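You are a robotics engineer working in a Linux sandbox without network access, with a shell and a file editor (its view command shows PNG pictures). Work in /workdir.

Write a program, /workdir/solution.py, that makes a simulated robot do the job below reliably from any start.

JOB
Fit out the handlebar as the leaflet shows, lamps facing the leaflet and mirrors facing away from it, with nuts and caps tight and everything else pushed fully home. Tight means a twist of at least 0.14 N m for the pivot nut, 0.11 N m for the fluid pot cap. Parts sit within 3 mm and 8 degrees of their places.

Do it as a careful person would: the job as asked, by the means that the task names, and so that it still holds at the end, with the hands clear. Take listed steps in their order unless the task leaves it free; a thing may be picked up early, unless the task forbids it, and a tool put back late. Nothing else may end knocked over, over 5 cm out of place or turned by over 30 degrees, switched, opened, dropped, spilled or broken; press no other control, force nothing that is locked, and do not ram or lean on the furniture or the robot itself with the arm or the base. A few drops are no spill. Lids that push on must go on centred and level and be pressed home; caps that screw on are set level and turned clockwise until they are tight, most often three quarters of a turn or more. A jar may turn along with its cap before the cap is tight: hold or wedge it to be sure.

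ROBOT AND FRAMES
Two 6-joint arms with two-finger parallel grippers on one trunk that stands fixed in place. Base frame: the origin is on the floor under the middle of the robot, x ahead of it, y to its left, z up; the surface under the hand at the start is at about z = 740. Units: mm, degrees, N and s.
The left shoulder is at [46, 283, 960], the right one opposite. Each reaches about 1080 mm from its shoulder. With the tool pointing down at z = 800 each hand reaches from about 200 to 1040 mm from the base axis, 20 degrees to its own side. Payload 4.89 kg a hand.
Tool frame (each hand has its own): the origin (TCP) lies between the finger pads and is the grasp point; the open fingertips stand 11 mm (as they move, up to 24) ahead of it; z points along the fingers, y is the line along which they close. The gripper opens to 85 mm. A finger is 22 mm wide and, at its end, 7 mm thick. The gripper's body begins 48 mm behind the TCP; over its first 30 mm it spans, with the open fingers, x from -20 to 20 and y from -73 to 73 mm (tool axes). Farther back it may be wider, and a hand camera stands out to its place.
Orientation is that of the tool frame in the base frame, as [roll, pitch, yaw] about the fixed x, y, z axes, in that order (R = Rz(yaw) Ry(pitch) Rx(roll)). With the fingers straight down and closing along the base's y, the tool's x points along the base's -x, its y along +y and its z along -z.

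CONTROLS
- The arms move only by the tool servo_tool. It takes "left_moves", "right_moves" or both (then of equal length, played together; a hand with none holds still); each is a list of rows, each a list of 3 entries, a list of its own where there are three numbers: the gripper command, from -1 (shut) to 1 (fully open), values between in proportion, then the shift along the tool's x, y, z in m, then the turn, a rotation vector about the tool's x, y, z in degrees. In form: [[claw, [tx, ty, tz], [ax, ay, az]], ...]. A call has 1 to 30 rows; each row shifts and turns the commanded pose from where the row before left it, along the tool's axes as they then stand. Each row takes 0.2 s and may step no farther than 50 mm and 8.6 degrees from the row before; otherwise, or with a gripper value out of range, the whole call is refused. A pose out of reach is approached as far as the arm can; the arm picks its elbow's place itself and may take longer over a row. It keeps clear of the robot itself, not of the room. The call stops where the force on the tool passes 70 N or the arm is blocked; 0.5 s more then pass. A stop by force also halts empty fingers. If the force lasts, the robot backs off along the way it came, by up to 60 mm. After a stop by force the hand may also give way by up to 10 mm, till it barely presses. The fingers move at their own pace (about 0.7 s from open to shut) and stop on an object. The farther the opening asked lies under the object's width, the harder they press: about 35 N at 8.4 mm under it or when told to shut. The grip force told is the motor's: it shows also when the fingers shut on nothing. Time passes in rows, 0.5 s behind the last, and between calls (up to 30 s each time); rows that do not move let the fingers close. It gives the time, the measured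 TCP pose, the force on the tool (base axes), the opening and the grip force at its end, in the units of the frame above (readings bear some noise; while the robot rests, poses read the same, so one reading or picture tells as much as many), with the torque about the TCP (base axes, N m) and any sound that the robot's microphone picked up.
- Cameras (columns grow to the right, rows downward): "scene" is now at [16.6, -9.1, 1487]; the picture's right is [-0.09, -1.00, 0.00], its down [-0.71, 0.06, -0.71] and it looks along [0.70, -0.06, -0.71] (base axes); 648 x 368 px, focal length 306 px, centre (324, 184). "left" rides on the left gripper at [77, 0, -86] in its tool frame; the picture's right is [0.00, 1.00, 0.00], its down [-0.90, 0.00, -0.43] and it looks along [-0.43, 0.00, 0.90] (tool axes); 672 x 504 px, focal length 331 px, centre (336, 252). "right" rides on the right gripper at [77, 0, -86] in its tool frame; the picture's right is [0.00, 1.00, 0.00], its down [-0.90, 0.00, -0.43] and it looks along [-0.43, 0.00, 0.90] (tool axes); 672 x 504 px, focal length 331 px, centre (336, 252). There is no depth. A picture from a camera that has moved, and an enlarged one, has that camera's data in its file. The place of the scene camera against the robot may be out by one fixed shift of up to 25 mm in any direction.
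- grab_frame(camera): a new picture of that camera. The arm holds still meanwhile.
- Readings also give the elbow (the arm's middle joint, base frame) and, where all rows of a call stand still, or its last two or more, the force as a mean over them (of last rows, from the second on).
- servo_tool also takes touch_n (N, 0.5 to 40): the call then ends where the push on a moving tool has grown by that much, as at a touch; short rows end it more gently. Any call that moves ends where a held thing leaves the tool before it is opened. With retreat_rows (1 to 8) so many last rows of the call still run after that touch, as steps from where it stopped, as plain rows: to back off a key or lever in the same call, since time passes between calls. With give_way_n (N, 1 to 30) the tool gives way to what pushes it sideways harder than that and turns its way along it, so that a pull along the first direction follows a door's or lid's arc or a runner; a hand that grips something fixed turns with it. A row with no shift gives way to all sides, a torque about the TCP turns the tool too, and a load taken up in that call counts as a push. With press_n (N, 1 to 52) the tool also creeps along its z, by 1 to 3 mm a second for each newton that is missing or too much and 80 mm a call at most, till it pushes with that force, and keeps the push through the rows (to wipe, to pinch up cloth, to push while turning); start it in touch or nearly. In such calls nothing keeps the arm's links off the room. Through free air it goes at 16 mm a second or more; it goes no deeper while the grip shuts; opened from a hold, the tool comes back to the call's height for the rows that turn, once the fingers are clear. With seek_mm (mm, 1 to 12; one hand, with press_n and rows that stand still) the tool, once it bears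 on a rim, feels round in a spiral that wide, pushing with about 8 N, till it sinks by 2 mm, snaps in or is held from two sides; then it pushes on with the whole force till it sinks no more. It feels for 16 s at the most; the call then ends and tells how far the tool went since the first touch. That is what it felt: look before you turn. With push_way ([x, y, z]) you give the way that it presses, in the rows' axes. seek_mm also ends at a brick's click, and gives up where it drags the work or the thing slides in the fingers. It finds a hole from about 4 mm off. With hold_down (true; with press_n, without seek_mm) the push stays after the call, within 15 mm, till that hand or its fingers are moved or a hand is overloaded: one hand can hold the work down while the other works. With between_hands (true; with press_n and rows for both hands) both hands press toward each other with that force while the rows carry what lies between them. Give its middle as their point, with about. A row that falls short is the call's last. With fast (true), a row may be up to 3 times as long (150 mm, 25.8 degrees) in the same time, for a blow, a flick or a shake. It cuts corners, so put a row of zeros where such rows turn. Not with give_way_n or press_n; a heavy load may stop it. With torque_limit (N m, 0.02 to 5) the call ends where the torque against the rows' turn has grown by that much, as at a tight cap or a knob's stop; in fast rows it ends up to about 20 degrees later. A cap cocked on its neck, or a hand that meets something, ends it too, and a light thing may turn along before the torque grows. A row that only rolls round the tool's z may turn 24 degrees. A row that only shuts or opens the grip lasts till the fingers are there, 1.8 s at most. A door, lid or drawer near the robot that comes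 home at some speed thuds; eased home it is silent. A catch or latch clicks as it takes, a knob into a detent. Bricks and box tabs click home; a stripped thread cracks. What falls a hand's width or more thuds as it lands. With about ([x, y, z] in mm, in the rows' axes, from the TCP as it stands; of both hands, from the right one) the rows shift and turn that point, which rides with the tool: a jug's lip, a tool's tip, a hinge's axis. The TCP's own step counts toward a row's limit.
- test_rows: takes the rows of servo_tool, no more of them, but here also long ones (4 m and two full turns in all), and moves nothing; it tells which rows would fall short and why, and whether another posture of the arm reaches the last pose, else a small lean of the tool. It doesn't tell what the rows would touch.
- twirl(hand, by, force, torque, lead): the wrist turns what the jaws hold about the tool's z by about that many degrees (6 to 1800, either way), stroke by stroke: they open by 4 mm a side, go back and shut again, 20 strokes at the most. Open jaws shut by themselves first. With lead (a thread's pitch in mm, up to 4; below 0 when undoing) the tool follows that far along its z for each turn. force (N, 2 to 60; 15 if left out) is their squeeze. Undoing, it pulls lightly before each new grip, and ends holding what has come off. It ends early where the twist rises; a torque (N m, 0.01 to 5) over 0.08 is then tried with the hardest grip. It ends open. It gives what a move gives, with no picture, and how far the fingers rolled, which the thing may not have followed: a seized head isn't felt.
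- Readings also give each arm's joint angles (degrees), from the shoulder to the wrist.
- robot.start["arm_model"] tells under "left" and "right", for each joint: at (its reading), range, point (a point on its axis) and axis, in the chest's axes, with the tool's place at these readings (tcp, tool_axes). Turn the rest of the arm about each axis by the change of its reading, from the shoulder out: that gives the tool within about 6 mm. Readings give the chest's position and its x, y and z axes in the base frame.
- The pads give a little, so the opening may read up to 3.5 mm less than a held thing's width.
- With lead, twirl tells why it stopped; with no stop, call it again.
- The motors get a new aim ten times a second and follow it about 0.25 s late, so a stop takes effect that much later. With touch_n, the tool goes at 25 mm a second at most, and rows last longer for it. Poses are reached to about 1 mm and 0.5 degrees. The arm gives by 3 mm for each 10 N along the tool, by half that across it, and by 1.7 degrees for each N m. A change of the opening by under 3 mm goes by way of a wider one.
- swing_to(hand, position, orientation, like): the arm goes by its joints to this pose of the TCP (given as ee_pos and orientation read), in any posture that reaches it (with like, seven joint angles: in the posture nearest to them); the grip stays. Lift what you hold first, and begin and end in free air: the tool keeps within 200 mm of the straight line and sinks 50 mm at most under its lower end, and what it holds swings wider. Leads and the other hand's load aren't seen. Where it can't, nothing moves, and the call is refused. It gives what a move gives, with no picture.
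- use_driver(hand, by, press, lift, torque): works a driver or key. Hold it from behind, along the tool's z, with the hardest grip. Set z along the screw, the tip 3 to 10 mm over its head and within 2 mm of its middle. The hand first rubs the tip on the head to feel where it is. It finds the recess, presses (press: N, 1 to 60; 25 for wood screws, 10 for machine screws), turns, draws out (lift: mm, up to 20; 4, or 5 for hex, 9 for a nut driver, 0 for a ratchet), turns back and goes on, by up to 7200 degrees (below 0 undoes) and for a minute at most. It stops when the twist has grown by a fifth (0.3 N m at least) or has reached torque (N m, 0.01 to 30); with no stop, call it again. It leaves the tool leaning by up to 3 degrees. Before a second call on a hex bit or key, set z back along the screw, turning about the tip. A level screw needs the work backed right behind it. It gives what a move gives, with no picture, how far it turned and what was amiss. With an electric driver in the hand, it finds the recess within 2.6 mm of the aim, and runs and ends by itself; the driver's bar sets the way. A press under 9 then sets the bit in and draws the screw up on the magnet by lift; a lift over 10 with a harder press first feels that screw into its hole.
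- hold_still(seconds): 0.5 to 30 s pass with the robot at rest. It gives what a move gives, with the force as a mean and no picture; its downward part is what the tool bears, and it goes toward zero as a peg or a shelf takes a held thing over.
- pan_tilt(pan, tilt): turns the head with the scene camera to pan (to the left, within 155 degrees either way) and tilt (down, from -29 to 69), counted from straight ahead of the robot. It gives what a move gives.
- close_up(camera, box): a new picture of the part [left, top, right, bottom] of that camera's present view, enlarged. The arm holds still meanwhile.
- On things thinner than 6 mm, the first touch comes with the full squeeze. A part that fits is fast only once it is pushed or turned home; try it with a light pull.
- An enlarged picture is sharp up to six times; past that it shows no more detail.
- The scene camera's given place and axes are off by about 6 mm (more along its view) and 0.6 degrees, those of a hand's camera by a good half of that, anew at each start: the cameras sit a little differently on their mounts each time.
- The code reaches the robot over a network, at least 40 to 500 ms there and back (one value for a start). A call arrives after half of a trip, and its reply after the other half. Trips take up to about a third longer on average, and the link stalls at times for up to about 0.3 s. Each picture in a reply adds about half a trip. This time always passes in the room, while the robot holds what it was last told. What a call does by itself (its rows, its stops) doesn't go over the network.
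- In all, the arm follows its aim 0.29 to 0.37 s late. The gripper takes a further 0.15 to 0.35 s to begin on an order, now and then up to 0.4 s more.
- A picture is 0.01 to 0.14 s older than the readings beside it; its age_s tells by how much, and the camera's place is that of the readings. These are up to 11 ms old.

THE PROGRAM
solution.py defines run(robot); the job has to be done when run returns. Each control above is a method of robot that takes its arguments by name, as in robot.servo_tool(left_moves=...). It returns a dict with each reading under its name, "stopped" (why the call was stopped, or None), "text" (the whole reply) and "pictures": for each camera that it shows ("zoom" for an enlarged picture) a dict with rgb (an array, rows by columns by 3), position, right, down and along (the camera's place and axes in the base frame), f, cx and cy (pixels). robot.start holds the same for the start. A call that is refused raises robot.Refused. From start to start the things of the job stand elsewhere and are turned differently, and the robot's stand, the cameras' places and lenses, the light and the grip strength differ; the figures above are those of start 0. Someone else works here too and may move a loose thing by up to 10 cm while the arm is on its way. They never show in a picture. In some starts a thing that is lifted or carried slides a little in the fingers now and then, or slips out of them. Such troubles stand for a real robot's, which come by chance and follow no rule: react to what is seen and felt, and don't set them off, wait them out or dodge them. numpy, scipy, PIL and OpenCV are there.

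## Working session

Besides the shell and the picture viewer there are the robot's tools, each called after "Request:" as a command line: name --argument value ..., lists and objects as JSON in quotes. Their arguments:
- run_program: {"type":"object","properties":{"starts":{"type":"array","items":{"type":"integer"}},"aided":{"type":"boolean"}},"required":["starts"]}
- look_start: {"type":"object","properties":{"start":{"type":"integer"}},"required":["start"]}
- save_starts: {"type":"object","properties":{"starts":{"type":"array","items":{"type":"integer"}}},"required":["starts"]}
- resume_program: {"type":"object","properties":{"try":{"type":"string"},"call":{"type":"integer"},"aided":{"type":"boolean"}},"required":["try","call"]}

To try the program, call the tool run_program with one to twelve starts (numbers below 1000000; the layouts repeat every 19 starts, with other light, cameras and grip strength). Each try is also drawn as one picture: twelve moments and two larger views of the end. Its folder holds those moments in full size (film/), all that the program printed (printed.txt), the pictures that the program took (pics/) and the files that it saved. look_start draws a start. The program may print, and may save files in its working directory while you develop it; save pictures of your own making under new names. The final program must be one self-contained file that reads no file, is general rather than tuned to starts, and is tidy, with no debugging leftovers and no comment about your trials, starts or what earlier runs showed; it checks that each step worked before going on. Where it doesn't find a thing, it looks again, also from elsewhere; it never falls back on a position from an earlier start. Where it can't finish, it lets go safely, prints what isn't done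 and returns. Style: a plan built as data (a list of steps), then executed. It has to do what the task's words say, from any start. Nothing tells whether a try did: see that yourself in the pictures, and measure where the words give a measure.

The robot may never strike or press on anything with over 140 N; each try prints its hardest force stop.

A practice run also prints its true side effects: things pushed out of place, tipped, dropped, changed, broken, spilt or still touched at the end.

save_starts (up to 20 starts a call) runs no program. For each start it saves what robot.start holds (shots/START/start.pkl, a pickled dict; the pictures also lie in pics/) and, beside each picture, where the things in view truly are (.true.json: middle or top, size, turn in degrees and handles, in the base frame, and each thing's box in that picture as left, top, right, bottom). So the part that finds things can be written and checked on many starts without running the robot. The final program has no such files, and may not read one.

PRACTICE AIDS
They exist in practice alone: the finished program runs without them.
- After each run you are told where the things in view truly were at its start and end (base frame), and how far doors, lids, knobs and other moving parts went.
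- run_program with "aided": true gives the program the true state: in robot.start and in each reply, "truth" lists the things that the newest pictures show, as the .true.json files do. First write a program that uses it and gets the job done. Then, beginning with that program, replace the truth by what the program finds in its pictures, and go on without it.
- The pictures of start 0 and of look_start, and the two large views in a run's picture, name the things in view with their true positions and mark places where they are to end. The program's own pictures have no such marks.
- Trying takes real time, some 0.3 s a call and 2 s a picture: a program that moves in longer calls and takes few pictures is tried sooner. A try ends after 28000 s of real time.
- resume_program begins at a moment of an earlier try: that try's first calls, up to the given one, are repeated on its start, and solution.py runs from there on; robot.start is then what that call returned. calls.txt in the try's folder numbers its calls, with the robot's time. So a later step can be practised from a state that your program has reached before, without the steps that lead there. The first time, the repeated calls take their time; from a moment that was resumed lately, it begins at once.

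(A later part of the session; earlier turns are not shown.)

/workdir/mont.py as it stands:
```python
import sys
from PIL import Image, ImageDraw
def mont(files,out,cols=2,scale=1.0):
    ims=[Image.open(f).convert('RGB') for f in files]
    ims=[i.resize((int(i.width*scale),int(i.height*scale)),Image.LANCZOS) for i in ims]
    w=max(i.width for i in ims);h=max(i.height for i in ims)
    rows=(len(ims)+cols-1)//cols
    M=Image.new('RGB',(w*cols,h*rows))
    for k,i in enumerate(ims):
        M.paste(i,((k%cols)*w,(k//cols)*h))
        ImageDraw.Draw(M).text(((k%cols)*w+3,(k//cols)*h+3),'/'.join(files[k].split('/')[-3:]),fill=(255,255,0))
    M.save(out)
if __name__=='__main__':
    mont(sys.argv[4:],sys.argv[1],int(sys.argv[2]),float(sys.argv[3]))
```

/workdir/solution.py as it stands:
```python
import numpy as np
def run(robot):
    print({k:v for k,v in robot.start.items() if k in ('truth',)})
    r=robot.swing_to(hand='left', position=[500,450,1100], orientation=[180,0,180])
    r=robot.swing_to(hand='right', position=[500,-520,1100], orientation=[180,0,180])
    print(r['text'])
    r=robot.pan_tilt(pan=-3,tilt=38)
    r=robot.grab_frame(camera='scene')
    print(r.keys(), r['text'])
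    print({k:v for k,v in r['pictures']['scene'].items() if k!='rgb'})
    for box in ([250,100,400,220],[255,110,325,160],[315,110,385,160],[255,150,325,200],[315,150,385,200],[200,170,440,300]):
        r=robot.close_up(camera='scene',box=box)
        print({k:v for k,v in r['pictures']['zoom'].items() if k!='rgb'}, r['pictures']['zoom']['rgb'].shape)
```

View /tmp/m.png

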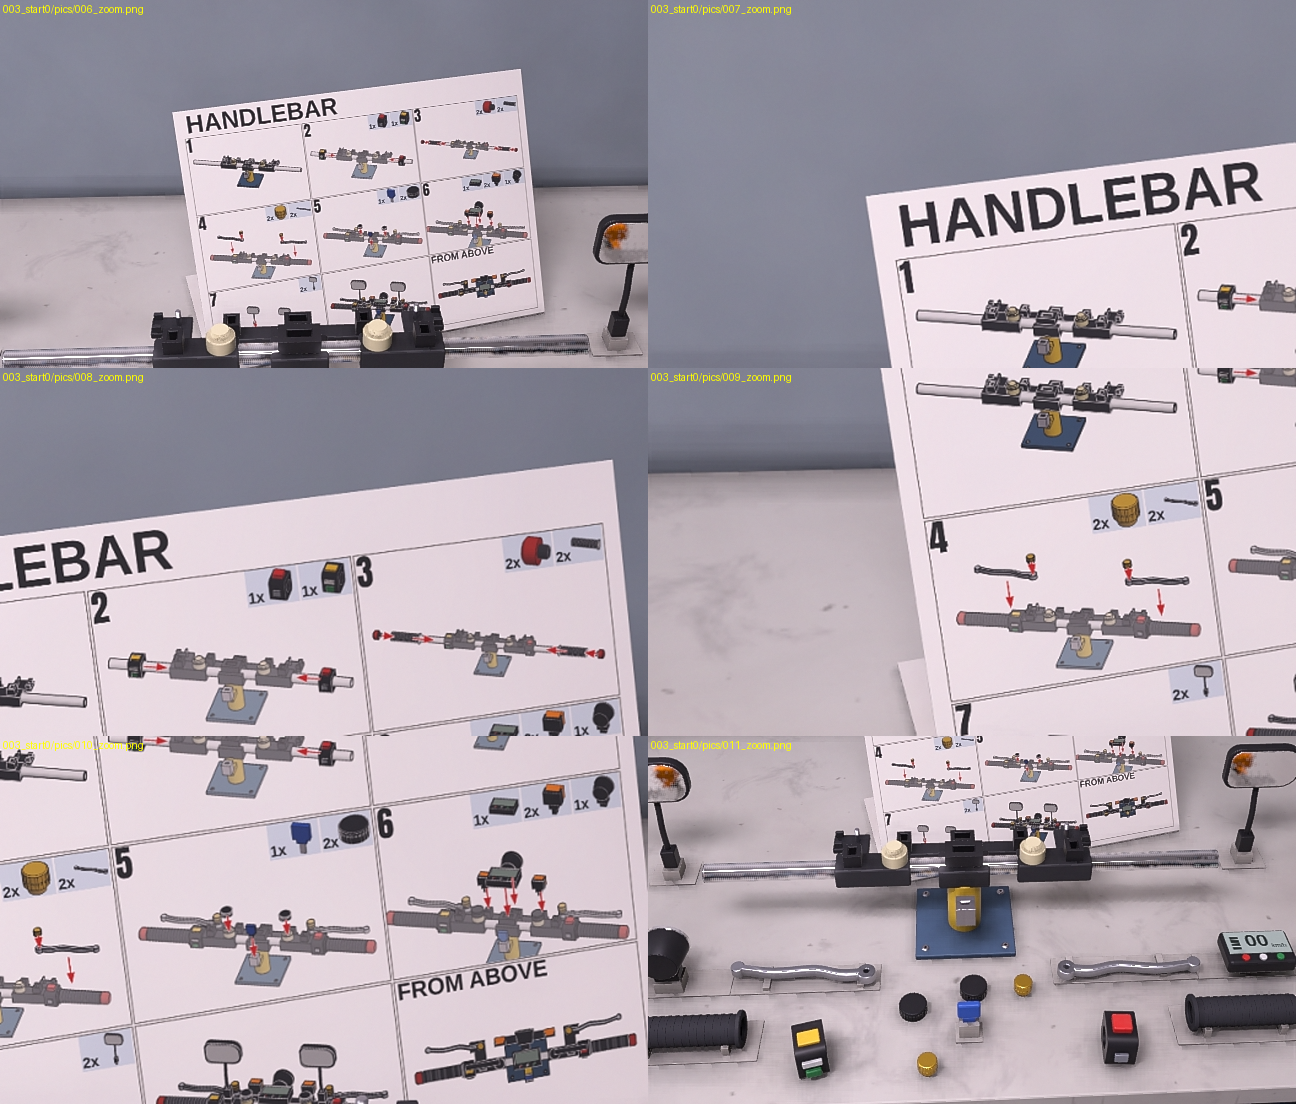

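```bash
cd /workdir; python3 - <<'EOF'
import json,collections
D=collections.defaultdict(list)
for s in range(19):
    seen={}
    for c in ('scene','left','right'):
        for t in json.load(open(f'shots/{s}/pics/000_{c}.true.json'))['things']:
            seen[(t['name'],tuple(t['centre']))]=t
    for t in seen.values():
        D[t['name']].append((s,t['centre'],t['yaw'],t['tilt']))
for k,v in D.items():
    print(k)
    v.sort(key=lambda a:(a[1][1]>-40,a[0]))
    print('  ',' | '.join(f"{s}:{int(c[0])},{int(c[1])},{int(c[2])} {int(y)}" for s,c,y,t in v))
EOF
python3 mont.py /tmp/m.png 3 0.9 $(for i in 2 3 4 5 6 7 8 9 10 11 12 13; do echo shots/$i/pics/000_scene.png; done)
```

```text
ribbed grip
   0:579,-338,764 0 | 1:579,-338,764 0 | 2:579,-338,764 0 | 3:579,-338,764 0 | 4:579,-338,764 0 | 5:579,-338,764 0 | 6:579,-338,764 0 | 7:579,-338,764 0 | 8:579,-338,764 0 | 9:579,-338,764 0 | 10:579,-338,764 0 | 11:579,-338,764 0 | 12:579,-338,764 0 | 13:579,-338,764 0 | 14:579,-338,764 0 | 15:579,-338,764 0 | 16:579,-338,764 0 | 17:579,-338,764 0 | 18:579,-338,764 0 | 0:579,258,764 180 | 1:579,258,764 180 | 2:579,258,764 180 | 3:579,258,764 180 | 4:579,258,764 180 | 5:579,258,764 180 | 6:579,258,764 180 | 7:579,258,764 180 | 8:579,258,764 180 | 9:579,258,764 180 | 10:579,258,764 180 | 11:579,258,764 180 | 12:579,258,764 180 | 13:579,258,764 -180 | 14:579,258,764 180 | 15:579,258,764 180 | 16:579,258,764 180 | 17:579,258,764 180 | 18:579,258,764 180
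brake lever
   0:651,-228,755 -94 | 1:645,-231,755 -95 | 2:651,-228,755 -94 | 3:651,-228,755 -94 | 4:652,-228,755 -92 | 5:653,-228,755 -97 | 6:651,-228,755 -94 | 7:651,-228,755 -94 | 8:651,-228,755 -94 | 9:651,-228,755 -94 | 10:630,-237,748 -90 | 11:651,-229,755 -94 | 12:648,-226,755 -97 | 13:650,-236,755 -90 | 14:651,-228,755 -94 | 15:651,-228,755 -94 | 16:648,-235,755 -94 | 17:651,-228,755 -94 | 18:648,-225,755 -96 | 0:660,148,755 90 | 1:660,148,755 90 | 2:660,148,755 90 | 3:660,148,755 90 | 4:660,148,755 90 | 5:660,148,755 90 | 6:660,148,755 90 | 7:660,148,755 90 | 8:660,148,755 90 | 9:658,147,755 90 | 10:660,148,755 90 | 11:661,150,755 90 | 12:659,146,755 89 | 13:660,148,755 90 | 14:660,148,755 90 | 15:660,148,755 90 | 16:660,148,755 90 | 17:660,148,755 90 | 18:660,148,755 90
bar-end weight
   0:580,-456,764 0 | 1:580,-456,764 0 | 2:580,-456,764 0 | 3:580,-456,764 0 | 4:580,-456,764 0 | 5:580,-456,764 0 | 6:580,-456,764 0 | 7:580,-456,764 0 | 8:580,-456,764 0 | 9:580,-456,764 0 | 10:580,-456,764 0 | 11:580,-456,764 0 | 12:580,-456,764 0 | 13:580,-456,764 0 | 14:580,-456,764 0 | 15:580,-456,764 0 | 16:580,-456,764 0 | 17:580,-456,764 0 | 18:580,-456,764 0 | 0:580,376,764 -180 | 1:580,376,764 -180 | 2:580,376,764 -180 | 3:580,376,764 -180 | 4:580,376,764 -180 | 5:580,376,764 -180 | 6:580,376,764 -180 | 7:580,376,764 -180 | 8:580,376,764 -180 | 9:580,376,764 -180 | 10:580,376,764 -180 | 11:580,376,764 -180 | 12:580,376,764 -180 | 13:580,376,764 -180 | 14:580,376,764 -180 | 15:580,376,764 -180 | 16:580,376,764 -180 | 17:580,376,764 -180 | 18:580,376,764 -180
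yellow-button switch pod
   0:551,126,764 -167 | 1:578,120,764 -168 | 2:545,136,764 -179 | 3:566,124,764 176 | 4:580,147,764 -167 | 5:556,114,764 150 | 6:584,117,764 -153 | 7:564,115,764 163 | 8:638,8,764 179 | 9:549,134,764 177 | 10:542,116,764 178 | 11:581,112,764 170 | 12:556,141,764 167 | 13:598,110,764 -176 | 14:574,124,764 178 | 15:547,117,764 -171 | 16:579,146,764 172 | 17:549,148,764 165 | 18:551,121,764 171
red-button switch pod
   0:551,-198,766 -4 | 1:553,-218,766 -8 | 2:550,-195,766 -10 | 3:553,-200,766 -6 | 4:545,-201,766 -4 | 5:562,-208,766 7 | 6:560,-222,766 5 | 7:552,-212,766 9 | 8:565,-202,766 -10 | 9:580,-231,766 -8 | 10:564,-201,766 -7 | 11:550,-221,766 -6 | 12:571,-196,766 0 | 13:559,-223,766 5 | 14:576,-206,766 -8 | 15:564,-215,766 16 | 16:551,-194,766 0 | 17:561,-204,766 -23 | 18:559,-194,766 0
handlebar mirror
   0:846,-420,836 -90 | 1:846,-420,836 -90 | 2:846,-420,836 -90 | 3:846,-420,836 -90 | 4:846,-420,836 -90 | 5:846,-420,836 -90 | 6:846,-420,836 -90 | 7:846,-420,836 -90 | 8:846,-420,836 -90 | 9:846,-420,836 -90 | 10:846,-420,836 -90 | 11:846,-420,836 -90 | 12:846,-420,836 -90 | 13:846,-420,836 -90 | 14:846,-420,836 -90 | 15:846,-420,836 -90 | 16:846,-420,836 -90 | 17:846,-420,836 -90 | 18:846,-420,836 -90 | 0:846,340,836 -90 | 1:846,340,836 -90 | 2:846,340,836 -90 | 3:846,340,836 -90 | 4:846,340,836 -90 | 5:846,340,836 -90 | 6:846,340,836 -90 | 7:846,340,836 -90 | 8:846,340,836 -90 | 9:846,340,836 -90 | 10:846,340,836 -90 | 11:846,340,836 -90 | 12:846,340,836 -90 | 13:846,340,836 -90 | 14:846,340,836 -90 | 15:846,340,836 -90 | 16:846,340,836 -90 | 17:846,340,836 -90 | 18:846,340,836 -90
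pivot nut
   0:634,-103,750 -88 | 1:534,-83,750 -95 | 2:625,-72,750 -74 | 3:650,-45,750 -79 | 4:653,-64,750 -107 | 4:595,-155,750 -100 | 5:533,-162,750 -76 | 6:550,-165,750 -120 | 7:554,-151,750 -120 | 8:651,-52,750 -90 | 9:544,-152,750 -77 | 10:645,-102,750 -86 | 11:631,-71,750 -99 | 12:537,-121,750 -85 | 13:592,-147,750 -88 | 14:643,-93,750 -107 | 15:634,-42,750 -97 | 16:635,-97,750 -83 | 17:556,-136,750 -115 | 18:626,-48,750 -94 | 18:650,-107,750 -98 | 0:535,5,750 -73 | 1:629,-38,750 -102 | 2:532,-36,750 -75 | 3:572,61,750 -105 | 5:650,13,750 -57 | 6:647,-3,750 -98 | 7:638,21,750 -117 | 8:544,88,750 -63 | 9:533,-10,750 -112 | 10:604,59,750 -109 | 11:638,-6,750 -76 | 12:715,91,750 -103 | 13:530,74,750 -99 | 14:631,-32,750 -89 | 15:607,80,750 -58 | 16:579,57,750 -96 | 17:559,65,750 -91
fluid pot cap
   0:635,-47,747 -87 | 2:563,-104,747 -90 | 3:585,-94,747 -100 | 4:549,-136,747 -81 | 5:644,-100,747 -56 | 6:558,-118,747 -91 | 7:640,-79,747 -78 | 8:642,-102,747 -70 | 9:642,-107,747 -68 | 10:549,-114,747 -76 | 11:534,-58,747 -94 | 12:593,-106,747 -78 | 13:643,-56,747 -59 | 14:564,-97,747 -121 | 15:542,-120,747 -105 | 16:634,-44,747 -97 | 17:622,-85,747 -52 | 18:533,-42,747 -92 | 0:612,21,747 -64 | 1:639,27,747 -125 | 1:539,-20,747 -106 | 2:586,10,747 -91 | 3:575,13,747 -96 | 4:560,12,747 -65 | 5:545,12,747 -67 | 6:575,42,747 -113 | 7:641,-30,747 -90 | 8:554,22,747 -87 | 9:571,55,747 -63 | 10:638,-17,747 -83 | 11:587,12,747 -81 | 12:584,34,747 -98 | 13:582,27,747 -110 | 14:554,61,747 -84 | 15:596,29,747 -94 | 16:610,9,747 -104 | 17:628,21,747 -56 | 18:573,48,747 -75
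indicator lamp
   0:659,-468,770 -90 | 1:659,-468,770 -90 | 2:659,-468,770 -90 | 3:659,-468,770 -90 | 4:659,-468,770 -90 | 5:659,-468,770 -90 | 6:659,-468,770 -90 | 7:659,-468,770 -90 | 8:659,-468,770 -90 | 9:659,-468,770 -90 | 10:659,-468,770 -90 | 11:659,-468,770 -90 | 12:659,-468,770 -90 | 13:659,-468,770 -90 | 14:659,-468,770 -90 | 15:659,-468,770 -90 | 16:659,-468,770 -90 | 17:659,-468,770 -90 | 18:659,-468,770 -90 | 0:659,388,770 -90 | 1:659,388,770 -90 | 2:659,388,770 -90 | 3:659,388,770 -90 | 4:659,388,770 -90 | 5:659,388,770 -90 | 6:659,388,770 -90 | 7:659,388,770 -90 | 8:659,388,770 -90 | 9:659,388,770 -90 | 10:659,388,770 -90 | 11:659,388,770 -90 | 12:659,388,770 -90 | 13:659,388,770 -90 | 14:659,388,770 -90 | 15:659,388,770 -90 | 16:659,388,770 -90 | 17:659,388,770 -90 | 18:659,388,770 -90
```

View /tmp/m.png

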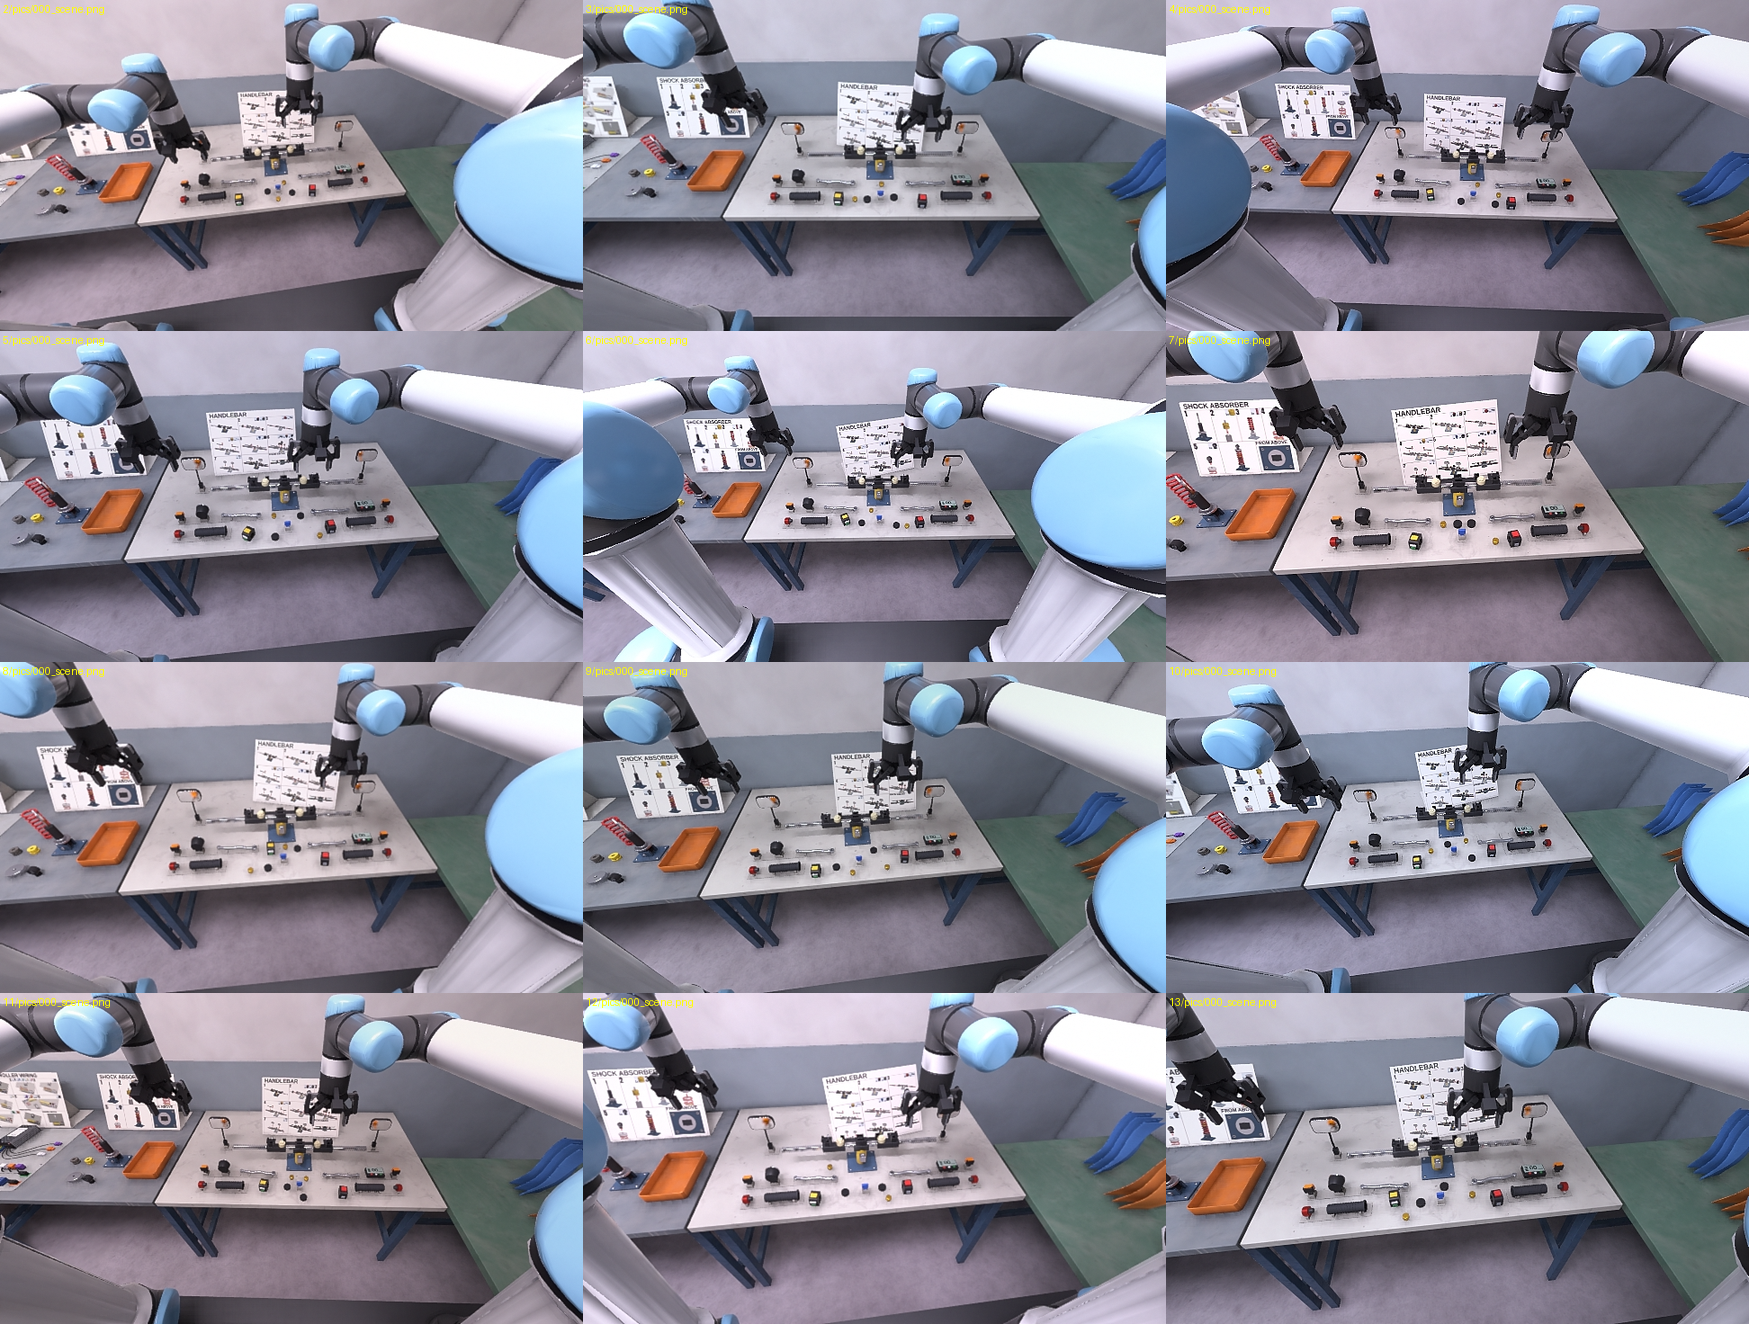

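```bash
cd /workdir; cat > explib.py <<'EOF'
import numpy as np, pickle, time
from scipy.spatial.transform import Rotation as Rot
CAM_P=np.array([77.,0,-86])
CAM_R=np.array([[0,1,0],[-0.9029,0,-0.43],[-0.43,0,0.9029]]).T
def unit(v):
    v=np.asarray(v,float); return v/np.linalg.norm(v)
def cam_pose(eye,target,down):
    a=unit(np.subtract(target,eye)); d=unit(np.asarray(down,float)-a*np.dot(a,down)); r=np.cross(d,a)
    Rc=np.array([r,d,a]).T
    R=Rc@CAM_R.T
    return np.asarray(eye,float)-R@CAM_P,R
def rpy(R): return [float(x) for x in Rot.from_matrix(R).as_euler('xyz',degrees=True)]
def look(robot,hand,eye,target,down=(1,0,0),zooms=(),tag=''):
    p,R=cam_pose(eye,target,down)
    try:
        r=robot.swing_to(hand=hand,position=[float(x) for x in p],orientation=rpy(R))
    except robot.Refused as e:
        print('refused',tag,e); return
    print(tag,np.round(p),r[hand+'_ee_pos'],r[hand+'_joint angles'],r['stopped'])
    r=robot.grab_frame(camera=hand)
    names=[(t['name'],t['centre'],t['size'],t['yaw'],t['tilt'],{k:v for k,v in t.items() if k not in('name','centre','size','yaw','tilt')}) for t in r.get('truth',[])]
    for n in names:
        if n[:2] not in SEEN: SEEN.append(n[:2]); print('   ',n)
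    for b in zooms:
        r=robot.close_up(camera=hand,box=list(b))
    return r
SEEN=[]
EOF
cat explib.py > solution.py; cat >> solution.py <<'EOF'
def run(robot):
    r=robot.swing_to(hand='left', position=[500,450,1100], orientation=[180,0,180])
    Z=[(x,y,x+224,y+168) for y in (20,150) for x in (80,224,368)]
    look(robot,'right',(740,-40,1200),(900,-40,800),tag='leaf')
    look(robot,'right',(780,-40,1130),(830,-40,800),zooms=[(168,60,504,312)],tag='leaf2')
    look(robot,'right',(790,-40,1080),(790,-40,800),zooms=[(40,130,264,298),(224,130,448,298),(408,130,632,298)],tag='top')
    look(robot,'right',(640,-40,1020),(790,-40,800),zooms=[(40,130,264,298),(224,130,448,298),(408,130,632,298)],tag='front')
    look(robot,'right',(600,-40,1000),(600,-40,740),tag='mid')
    look(robot,'right',(620,-350,1000),(620,-350,740),tag='right')
    look(robot,'right',(700,-380,1080),(846,-420,836),tag='mirror')
EOF
```

```text
(no output)
```

Request:
run_program --starts '[0]' --aided true

```text
start 0: the program ran to its end; ended at 15 s after 15 calls; force stops 0; side effects: none; picture: runs/004_start0/film.png
truly, at the start (base frame, mm): ribbed grip middle [579.0, 258.0, 764.0], turned 180.0 degrees; brake lever middle [660.0, 148.0, 755.0], turned 90.0 degrees; ribbed grip middle [579.0, -338.0, 764.0], turned 0.0 degrees; brake lever middle [651.0, -228.0, 755.0], turned -94.0 degrees; bar-end weight middle [580.0, 376.0, 764.0], turned -180.0 degrees; yellow-button switch pod middle [551.0, 126.0, 764.0], turned -167.0 degrees; bar-end weight middle [580.0, -456.0, 764.0], turned 0.0 degrees; red-button switch pod middle [551.0, -198.0, 766.0], turned -4.0 degrees; handlebar mirror middle [846.0, 340.0, 836.0], turned -90.0 degrees; pivot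 nut middle [535.0, 5.0, 750.0], turned -73.0 degrees; fluid pot cap middle [635.0, -47.0, 747.0], turned -87.0 degrees; indicator lamp middle [659.0, 388.0, 770.0], turned -90.0 degrees; handlebar mirror middle [846.0, -420.0, 836.0], turned -90.0 degrees; pivot nut middle [634.0, -103.0, 750.0], turned -88.0 degrees; fluid pot cap middle [612.0, 21.0, 747.0], turned -64.0 degrees; indicator lamp middle [659.0, -468.0, 770.0], turned -90.0 degrees
truly, at the end (base frame, mm): ribbed grip middle [579.0, 258.0, 764.0], turned 180.0 degrees; brake lever middle [660.0, 148.0, 755.0], turned 90.0 degrees; ribbed grip middle [579.0, -338.0, 764.0], turned 0.0 degrees; brake lever middle [651.0, -228.0, 755.0], turned -94.0 degrees; bar-end weight middle [580.0, 376.0, 764.0], turned -180.0 degrees; yellow-button switch pod middle [551.0, 126.0, 764.0], turned -167.0 degrees; bar-end weight middle [580.0, -456.0, 764.0], turned 0.0 degrees; red-button switch pod middle [551.0, -198.0, 766.0], turned -4.0 degrees; handlebar mirror middle [846.0, 340.0, 836.0], turned -90.0 degrees; pivot nut middle [535.0, 5.0, 750.0], turned -73.0 degrees; fluid pot cap middle [635.0, -47.0, 747.0], turned -87.0 degrees; indicator lamp middle [659.0, 388.0, 770.0], turned -90.0 degrees; handlebar mirror middle [846.0, -420.0, 836.0], turned -90.0 degrees; pivot nut middle [634.0, -103.0, 750.0], turned -88.0 degrees; fluid pot cap middle [612.0, 21.0, 747.0], turned -64.0 degrees; indicator lamp middle [659.0, -468.0, 770.0], turned -90.0 degrees
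refused leaf it found no way there; nothing moved
refused leaf2 it found no way there; nothing moved
refused top it found no way there; nothing moved
front [729. -40. 947.] [729.3, -39.6, 946.5] [20.6, 37.2, 0.0, 71.7, 116.9, 93.2, 20.5] None
    ('ribbed grip', [579.0, 258.0, 764.0], [40.0, 40.0, 116.0], 180.0, 90, {'foot_top_z': [742.0, 785.0]})
    ('brake lever', [660.0, 148.0, 755.0], [166.0, 32.0, 12.0], 90.0, 180, {'foot_top_z': [749.0, 761.0]})
    ('ribbed grip', [579.0, -338.0, 764.0], [40.0, 40.0, 116.0], 0.0, 90, {'foot_top_z': [742.0, 785.0]})
    ('brake lever', [651.0, -228.0, 755.0], [166.0, 32.0, 12.0], -94.0, 0, {'foot_top_z': [749.0, 761.0]})
    ('bar-end weight', [580.0, 376.0, 764.0], [32.0, 32.0, 33.0], -180.0, 93, {'foot_top_z': [747.0, 781.0]})
    ('yellow-button switch pod', [551.0, 126.0, 764.0], [48.0, 48.0, 32.0], -167.0, 90, {'foot_top_z': [740.0, 788.0]})
    ('bar-end weight', [580.0, -456.0, 764.0], [32.0, 32.0, 33.0], 0.0, 93, {'foot_top_z': [747.0, 781.0]})
    ('red-button switch pod', [551.0, -198.0, 766.0], [47.0, 52.0, 32.0], -4.0, 90, {'foot_top_z': [740.0, 792.0]})
    ('handlebar mirror', [846.0, 340.0, 836.0], [96.0, 20.0, 180.0], -90.0, 0, {'foot_top_z': [746.0, 926.0]})
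    ('pivot nut', [535.0, 5.0, 750.0], [21.0, 21.0, 20.0], -73.0, 0, {'foot_top_z': [740.0, 760.0]})
    ('fluid pot cap', [635.0, -47.0, 747.0], [31.0, 31.0, 14.0], -87.0, 0, {'foot_top_z': [740.0, 754.0]})
    ('indicator lamp', [659.0, 388.0, 770.0], [32.0, 24.0, 48.0], -90.0, 0, {'foot_top_z': [746.0, 794.0]})
    ('handlebar mirror', [846.0, -420.0, 836.0], [96.0, 20.0, 180.0], -90.0, 0, {'foot_top_z': [746.0, 926.0]})
    ('pivot nut', [634.0, -103.0, 750.0], [21.0, 21.0, 20.0], -88.0, 0, {'foot_top_z': [740.0, 760.0]})
    ('fluid pot cap', [612.0, 21.0, 747.0], [31.0, 31.0, 14.0], -64.0, 0, {'foot_top_z': [740.0, 754.0]})
    ('indicator lamp', [659.0, -468.0, 770.0], [32.0, 24.0, 48.0], -90.0, 0, {'foot_top_z': [746.0, 794.0]})
mid [633. -40. 889.] [632.5, -40.0, 889.2] [19.4, 44.3, 0.0, 62.7, 83.2, 81.9, 17.7] None
right [ 653. -350.  889.] [653.2, -349.0, 889.7] [-5.2, 34.3, 0.0, 79.7, 88.6, 92.3, -4.8] None
mirror [ 784. -393. 1002.] [784.1, -392.8, 1002.6] [-5.6, 30.2, 0.0, 74.1, 110.3, 98.7, -6.4] None
```

```bash
cd /workdir; ls runs/004_start0/pics/*png; python3 mont.py /tmp/m.png 3 1 $(ls runs/004_start0/pics/*png | tail -n +4)
```

```text
runs/004_start0/pics/000_left.png
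runs/004_start0/pics/000_right.png
runs/004_start0/pics/000_scene.png
runs/004_start0/pics/006_right.png
runs/004_start0/pics/007_zoom.png
runs/004_start0/pics/009_zoom.png
runs/004_start0/pics/010_zoom.png
runs/004_start0/pics/012_right.png
runs/004_start0/pics/015_right.png
runs/004_start0/pics/017_right.png
```

View /tmp/m.png

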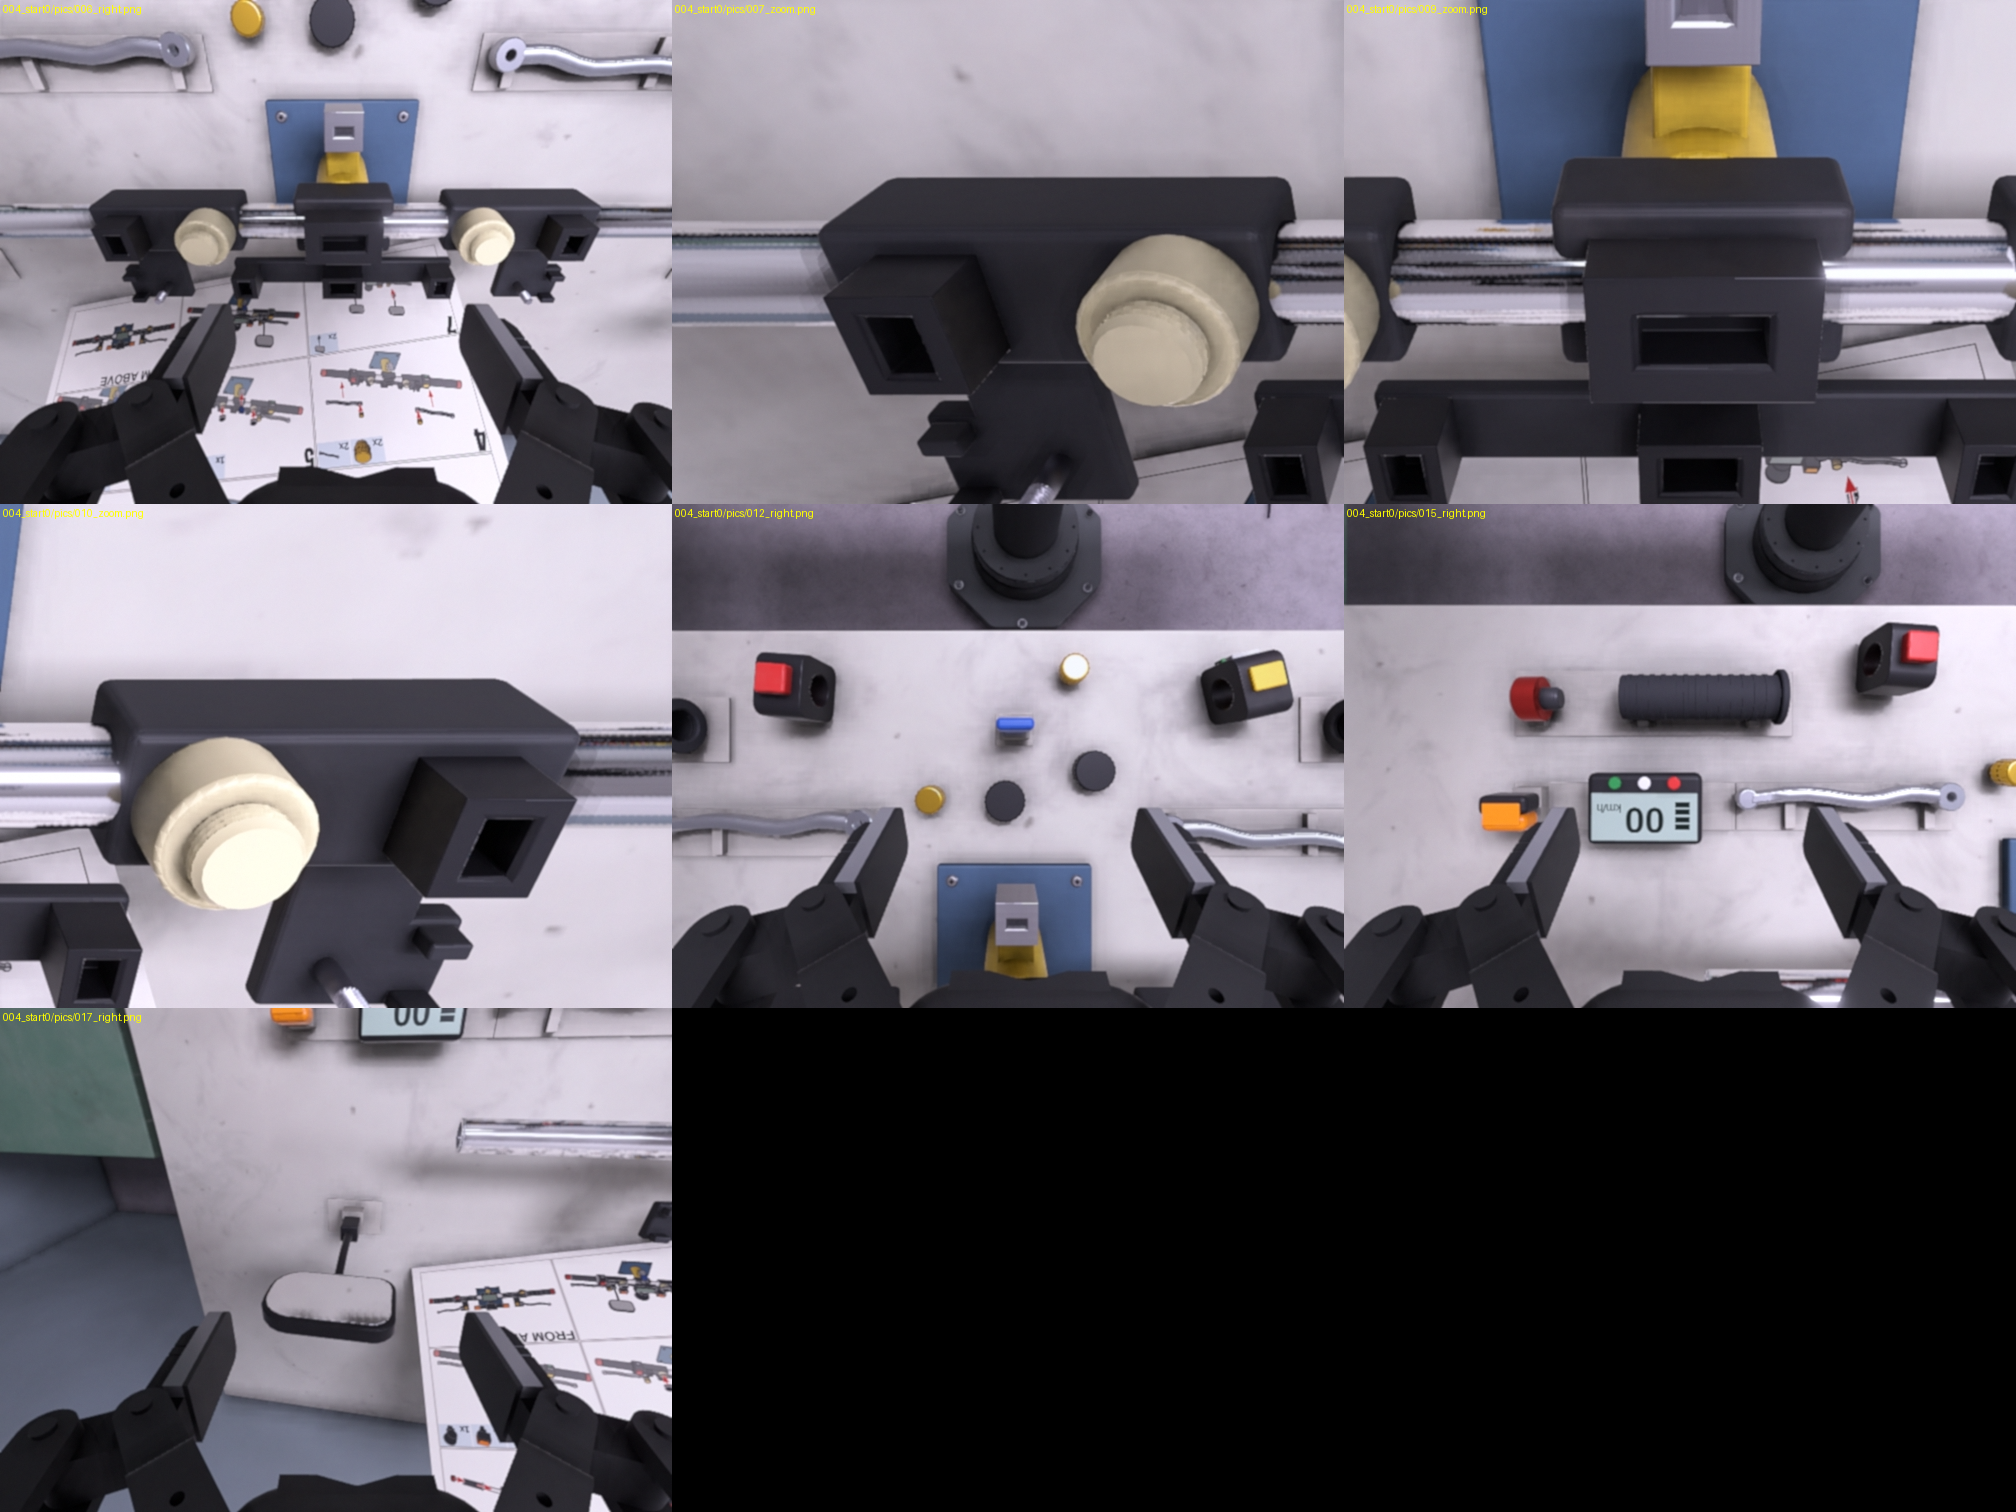

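```bash
cd /workdir; cat > kin.py <<'EOF'
import numpy as np, pickle
from scipy.spatial.transform import Rotation as Rot
from scipy.optimize import least_squares
S=pickle.load(open('/workdir/shots/0/start.pkl','rb'))
J=[0,1,3,4,5,6]
def fk(hand,q,allp=False):
    m=S['arm_model'][hand]
    R=np.eye(3);t=np.zeros(3);pts=[]
    for j,a in zip(J,q):
        p=np.array(m['point'][j]);ax=np.array(m['axis'][j]);ax=ax/np.linalg.norm(ax)
        pts.append(R@p+t+[0,0,960])
        Rj=Rot.from_rotvec(ax*np.radians(a-m['at'][j])).as_matrix()
        t=t+R@(p-Rj@p);R=R@Rj
    P=R@np.array(m['tcp'])+t+[0,0,960]
    RR=R@np.array(m['tool_axes']).T
    return (P,RR,pts) if allp else (P,RR)
def ik(hand,p,R,q0=None):
    m=S['arm_model'][hand]
    if q0 is None: q0=[0,25,75,95,90,0]
    def f(q):
        P,RR=fk(hand,q)
        return np.r_[P-p,200*Rot.from_matrix(RR@R.T).as_rotvec()]
    r=least_squares(f,q0)
    return r.x,np.linalg.norm(r.fun)
if __name__=='__main__':
    print(fk('right',[20.6, 37.2, 71.7, 116.9, 93.2, 20.5]))
    D=np.diag([-1.,1,-1])
    for p in ([790,-40,900],[830,-40,900],[830,-40,1050],[830,40,900],[830,-150,1000],[846,-420,1000],[830,100,1000],[790,-40,1150]):
        print(p,*[np.round(x,1) for x in ik('right',np.array(p),D)],*[np.round(x,1) for x in ik('left',np.array(p),D)])
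EOF
python3 kin.py
cat > tri.py <<'EOF'
import json,numpy as np
def cam(f):
    c=json.load(open(f.replace('.png','.json')))
    c['R']=np.array([c['right'],c['down'],c['along']]).T;c['p']=np.array(c['position']);return c
def ray(c,u,v):
    d=c['R']@np.array([(u-c['cx'])/c['f'],(v-c['cy'])/c['f'],1]);return c['p'],d/np.linalg.norm(d)
def tri(obs):
    A=np.zeros((3,3));b=np.zeros(3);rs=[]
    for c,u,v in obs:
        p,d=ray(c,u,v);M=np.eye(3)-np.outer(d,d);A+=M;b+=M@p;rs.append((M,p))
    x=np.linalg.solve(A,b);return x,[float(np.linalg.norm(M@(x-p))) for M,p in rs]
def onz(c,u,v,z):
    p,d=ray(c,u,v);return p+d*(z-p[2])/d[2]
def proj(c,X):
    q=(np.asarray(X)-c['p'])@c['R'];return q[...,:2]/q[...,2:]*c['f']+[c['cx'],c['cy']]
EOF
python3 - <<'EOF'
import sys;sys.path.insert(0,'/workdir')
from tri import *
a=cam('/workdir/runs/004_start0/pics/006_right.png');b=cam('/workdir/runs/004_start0/pics/012_right.png');s=cam('/workdir/runs/003_start0/pics/006_zoom.png');m=cam('/workdir/runs/004_start0/pics/017_right.png')
z=cam('/workdir/runs/003_start0/pics/011_zoom.png')
print('screw',tri([(a,281,117),(b,280,377)]),tri([(a,403,117),(b,405,377)]))
print('key slot',tri([(a,343,132),(b,345,419)]))
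print('potR',tri([(a,199,247),(s,377,328)]),'potL',tri([(a,490,248),(s,220,332)]))
print('leaf corner',tri([(m,412,261),(s,544,312),(a,70,307)]))
print('bar end',tri([(m,460,129),(s,588,343)]))
print('stud',tri([(a,160,298),(s,412,307)]))
EOF
```

```text
(array([729.5018995 , -39.65250083, 946.15997827]), array([[-0.98872688,  0.00239085,  0.14971121],
       [ 0.00190704,  0.99999249, -0.00337514],
       [-0.14971815, -0.00305159, -0.98872401]]))
[790, -40, 900] [ 18.1  50.8  51.9 102.7  90.   18.1] 0.0 [23.3 58.5 37.4 95.9 90.  23.3] 0.0
[830, -40, 900] [17.3 57.6 39.1 96.7 90.  17.3] 0.0 [22.3 68.6 17.4 86.1 90.  22.3] 0.0
[830, -40, 1050] [17.3 66.1 -0.  66.2 90.  17.3] 0.8 [21.9 67.2 -0.  72.2 89.3 22. ] 22.2
[830, 40, 900] [22.3 68.6 17.5 86.1 90.  22.3] 0.0 [17.3 57.6 39.1 96.7 90.  17.3] 0.0
[830, -150, 1000] [ 9.9 47.4 43.4 90.8 90.   9.9] 0.0 [27.8 72.1 -0.  82.5 88.5 28. ] 46.8
[846, -420, 1000] [-9.8 41.9 53.1 95.  90.  -9.8] 0.0 [ 38.1  78.5  -0.  111.6  84.4  39.7] 170.9
[830, 100, 1000] [25.3 71.2 -0.  77.9 89.1 25.4] 29.9 [13.3 51.2 36.5 87.7 90.  13.3] 0.0
[790, -40, 1150] [18.  58.7 -0.  60.8 89.7 18. ] 9.5 [22.8 59.9 -0.  66.8 89.1 22.9] 30.4
screw (array([701.47635693, -84.54362444, 730.40729982]), [0.026919071345515248, 0.026919071345507126]) (array([701.67749418,  16.87801226, 730.02215758]), [0.21705195822961693, 0.21705195822951723])
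key slot (array([691.17753514, -34.4538489 , 818.7669118 ]), [0.2224965950986031, 0.22249659509859207])
potR (array([ 734.54739813, -107.49561787,  861.19385435]), [11.058171979408058, 11.058171979407987]) potL (array([761.54402125,  63.20046933, 831.20760146]), [3.6683242079368825, 3.6683242079368177])
leaf corner (array([ 905.5110364 , -341.67354609,  729.48966105]), [6.76896239496234, 16.707663181761802, 11.20714235038459])
bar end (array([ 745.79845143, -330.32116019,  807.31606078]), [1.435912001653709, 1.4359120016535754])
stud (array([ 771.9146667 , -144.81604813,  858.00966347]), [11.419565426836558, 11.419565426836497])
```

```bash
cd /workdir; cat >> explib.py <<'EOF'
class Arm:
    def __init__(s,robot,hand):
        s.robot=robot;s.hand=hand;s.claw=1.0;s.take(robot.start)
    def take(s,r):
        s.r=r;s.p=np.array(r[s.hand+'_ee_pos'],float);s.R=Rot.from_euler('xyz',r[s.hand+'_orientation'],degrees=True).as_matrix();return r
    def rows(s,p,R,step=40,turn=8,p0=None,R0=None):
        p0=s.p if p0 is None else p0;R0=s.R if R0 is None else R0
        rv=Rot.from_matrix(R0.T@R).as_rotvec();d=np.asarray(p,float)-p0
        n=int(max(1,np.ceil(np.linalg.norm(d)/step),np.ceil(np.degrees(np.linalg.norm(rv))/turn)))
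        out=[]
        for i in range(n):
            Ri=R0@Rot.from_rotvec(rv*i/n).as_matrix()
            out.append([s.claw,[float(x) for x in Ri.T@d/n/1000],[float(x) for x in np.degrees(rv)/n]])
        return out
    def servo(s,rows,**k):
        for i in range(0,len(rows),30):
            r=s.take(s.robot.servo_tool(**{s.hand+'_moves':rows[i:i+30]},**k))
            if r['stopped']: break
        return r
    def go(s,p,R=None,step=40,turn=8,still=0,**k):
        R=s.R if R is None else R
        return s.servo(s.rows(p,R,step,turn)+[[s.claw,[0,0,0],[0,0,0]]]*still,**k)
    def look(s,eye,target,down=(1,0,0),zooms=(),tag=''):
        p,R=cam_pose(eye,target,down)
        r=s.go(p,R,still=1)
        print(tag,np.round(p,1),s.p,round(np.degrees(Rot.from_matrix(R.T@s.R).magnitude()),2),r['stopped'],list(r.get('pictures',{})))
        r=s.robot.grab_frame(camera=s.hand)
        for b in zooms: s.robot.close_up(camera=s.hand,box=list(b))
def Rz(a): return Rot.from_euler('z',a,degrees=True).as_matrix()
DOWN=np.diag([-1.,1,-1])
EOF
cat explib.py > solution.py; cat >> solution.py <<'EOF'
def run(robot):
    L=Arm(robot,'left');Rr=Arm(robot,'right')
    r=L.go([500,450,1100],DOWN); print(r['text'],r.keys())
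    r=Rr.go([700,-100,1100],DOWN); print(r['text'])
    Z=[(x,y,x+168,y+126) for y in (60,170) for x in (130,270,410)]
    Rr.look((715,-120,1100),(950,-120,800),zooms=[(168,126,504,378)],tag='leaf')
    Rr.look((745,-220,1060),(930,-240,770),zooms=[(252,189,420,315),(252,100,420,226),(390,189,558,315),(390,100,558,226)],tag='leaf')
    Rr.look((745,-100,1060),(930,-120,770),zooms=[(252,189,420,315),(252,100,420,226),(390,189,558,315),(390,100,558,226)],tag='leaf')
EOF
```

```text
(no output)
```

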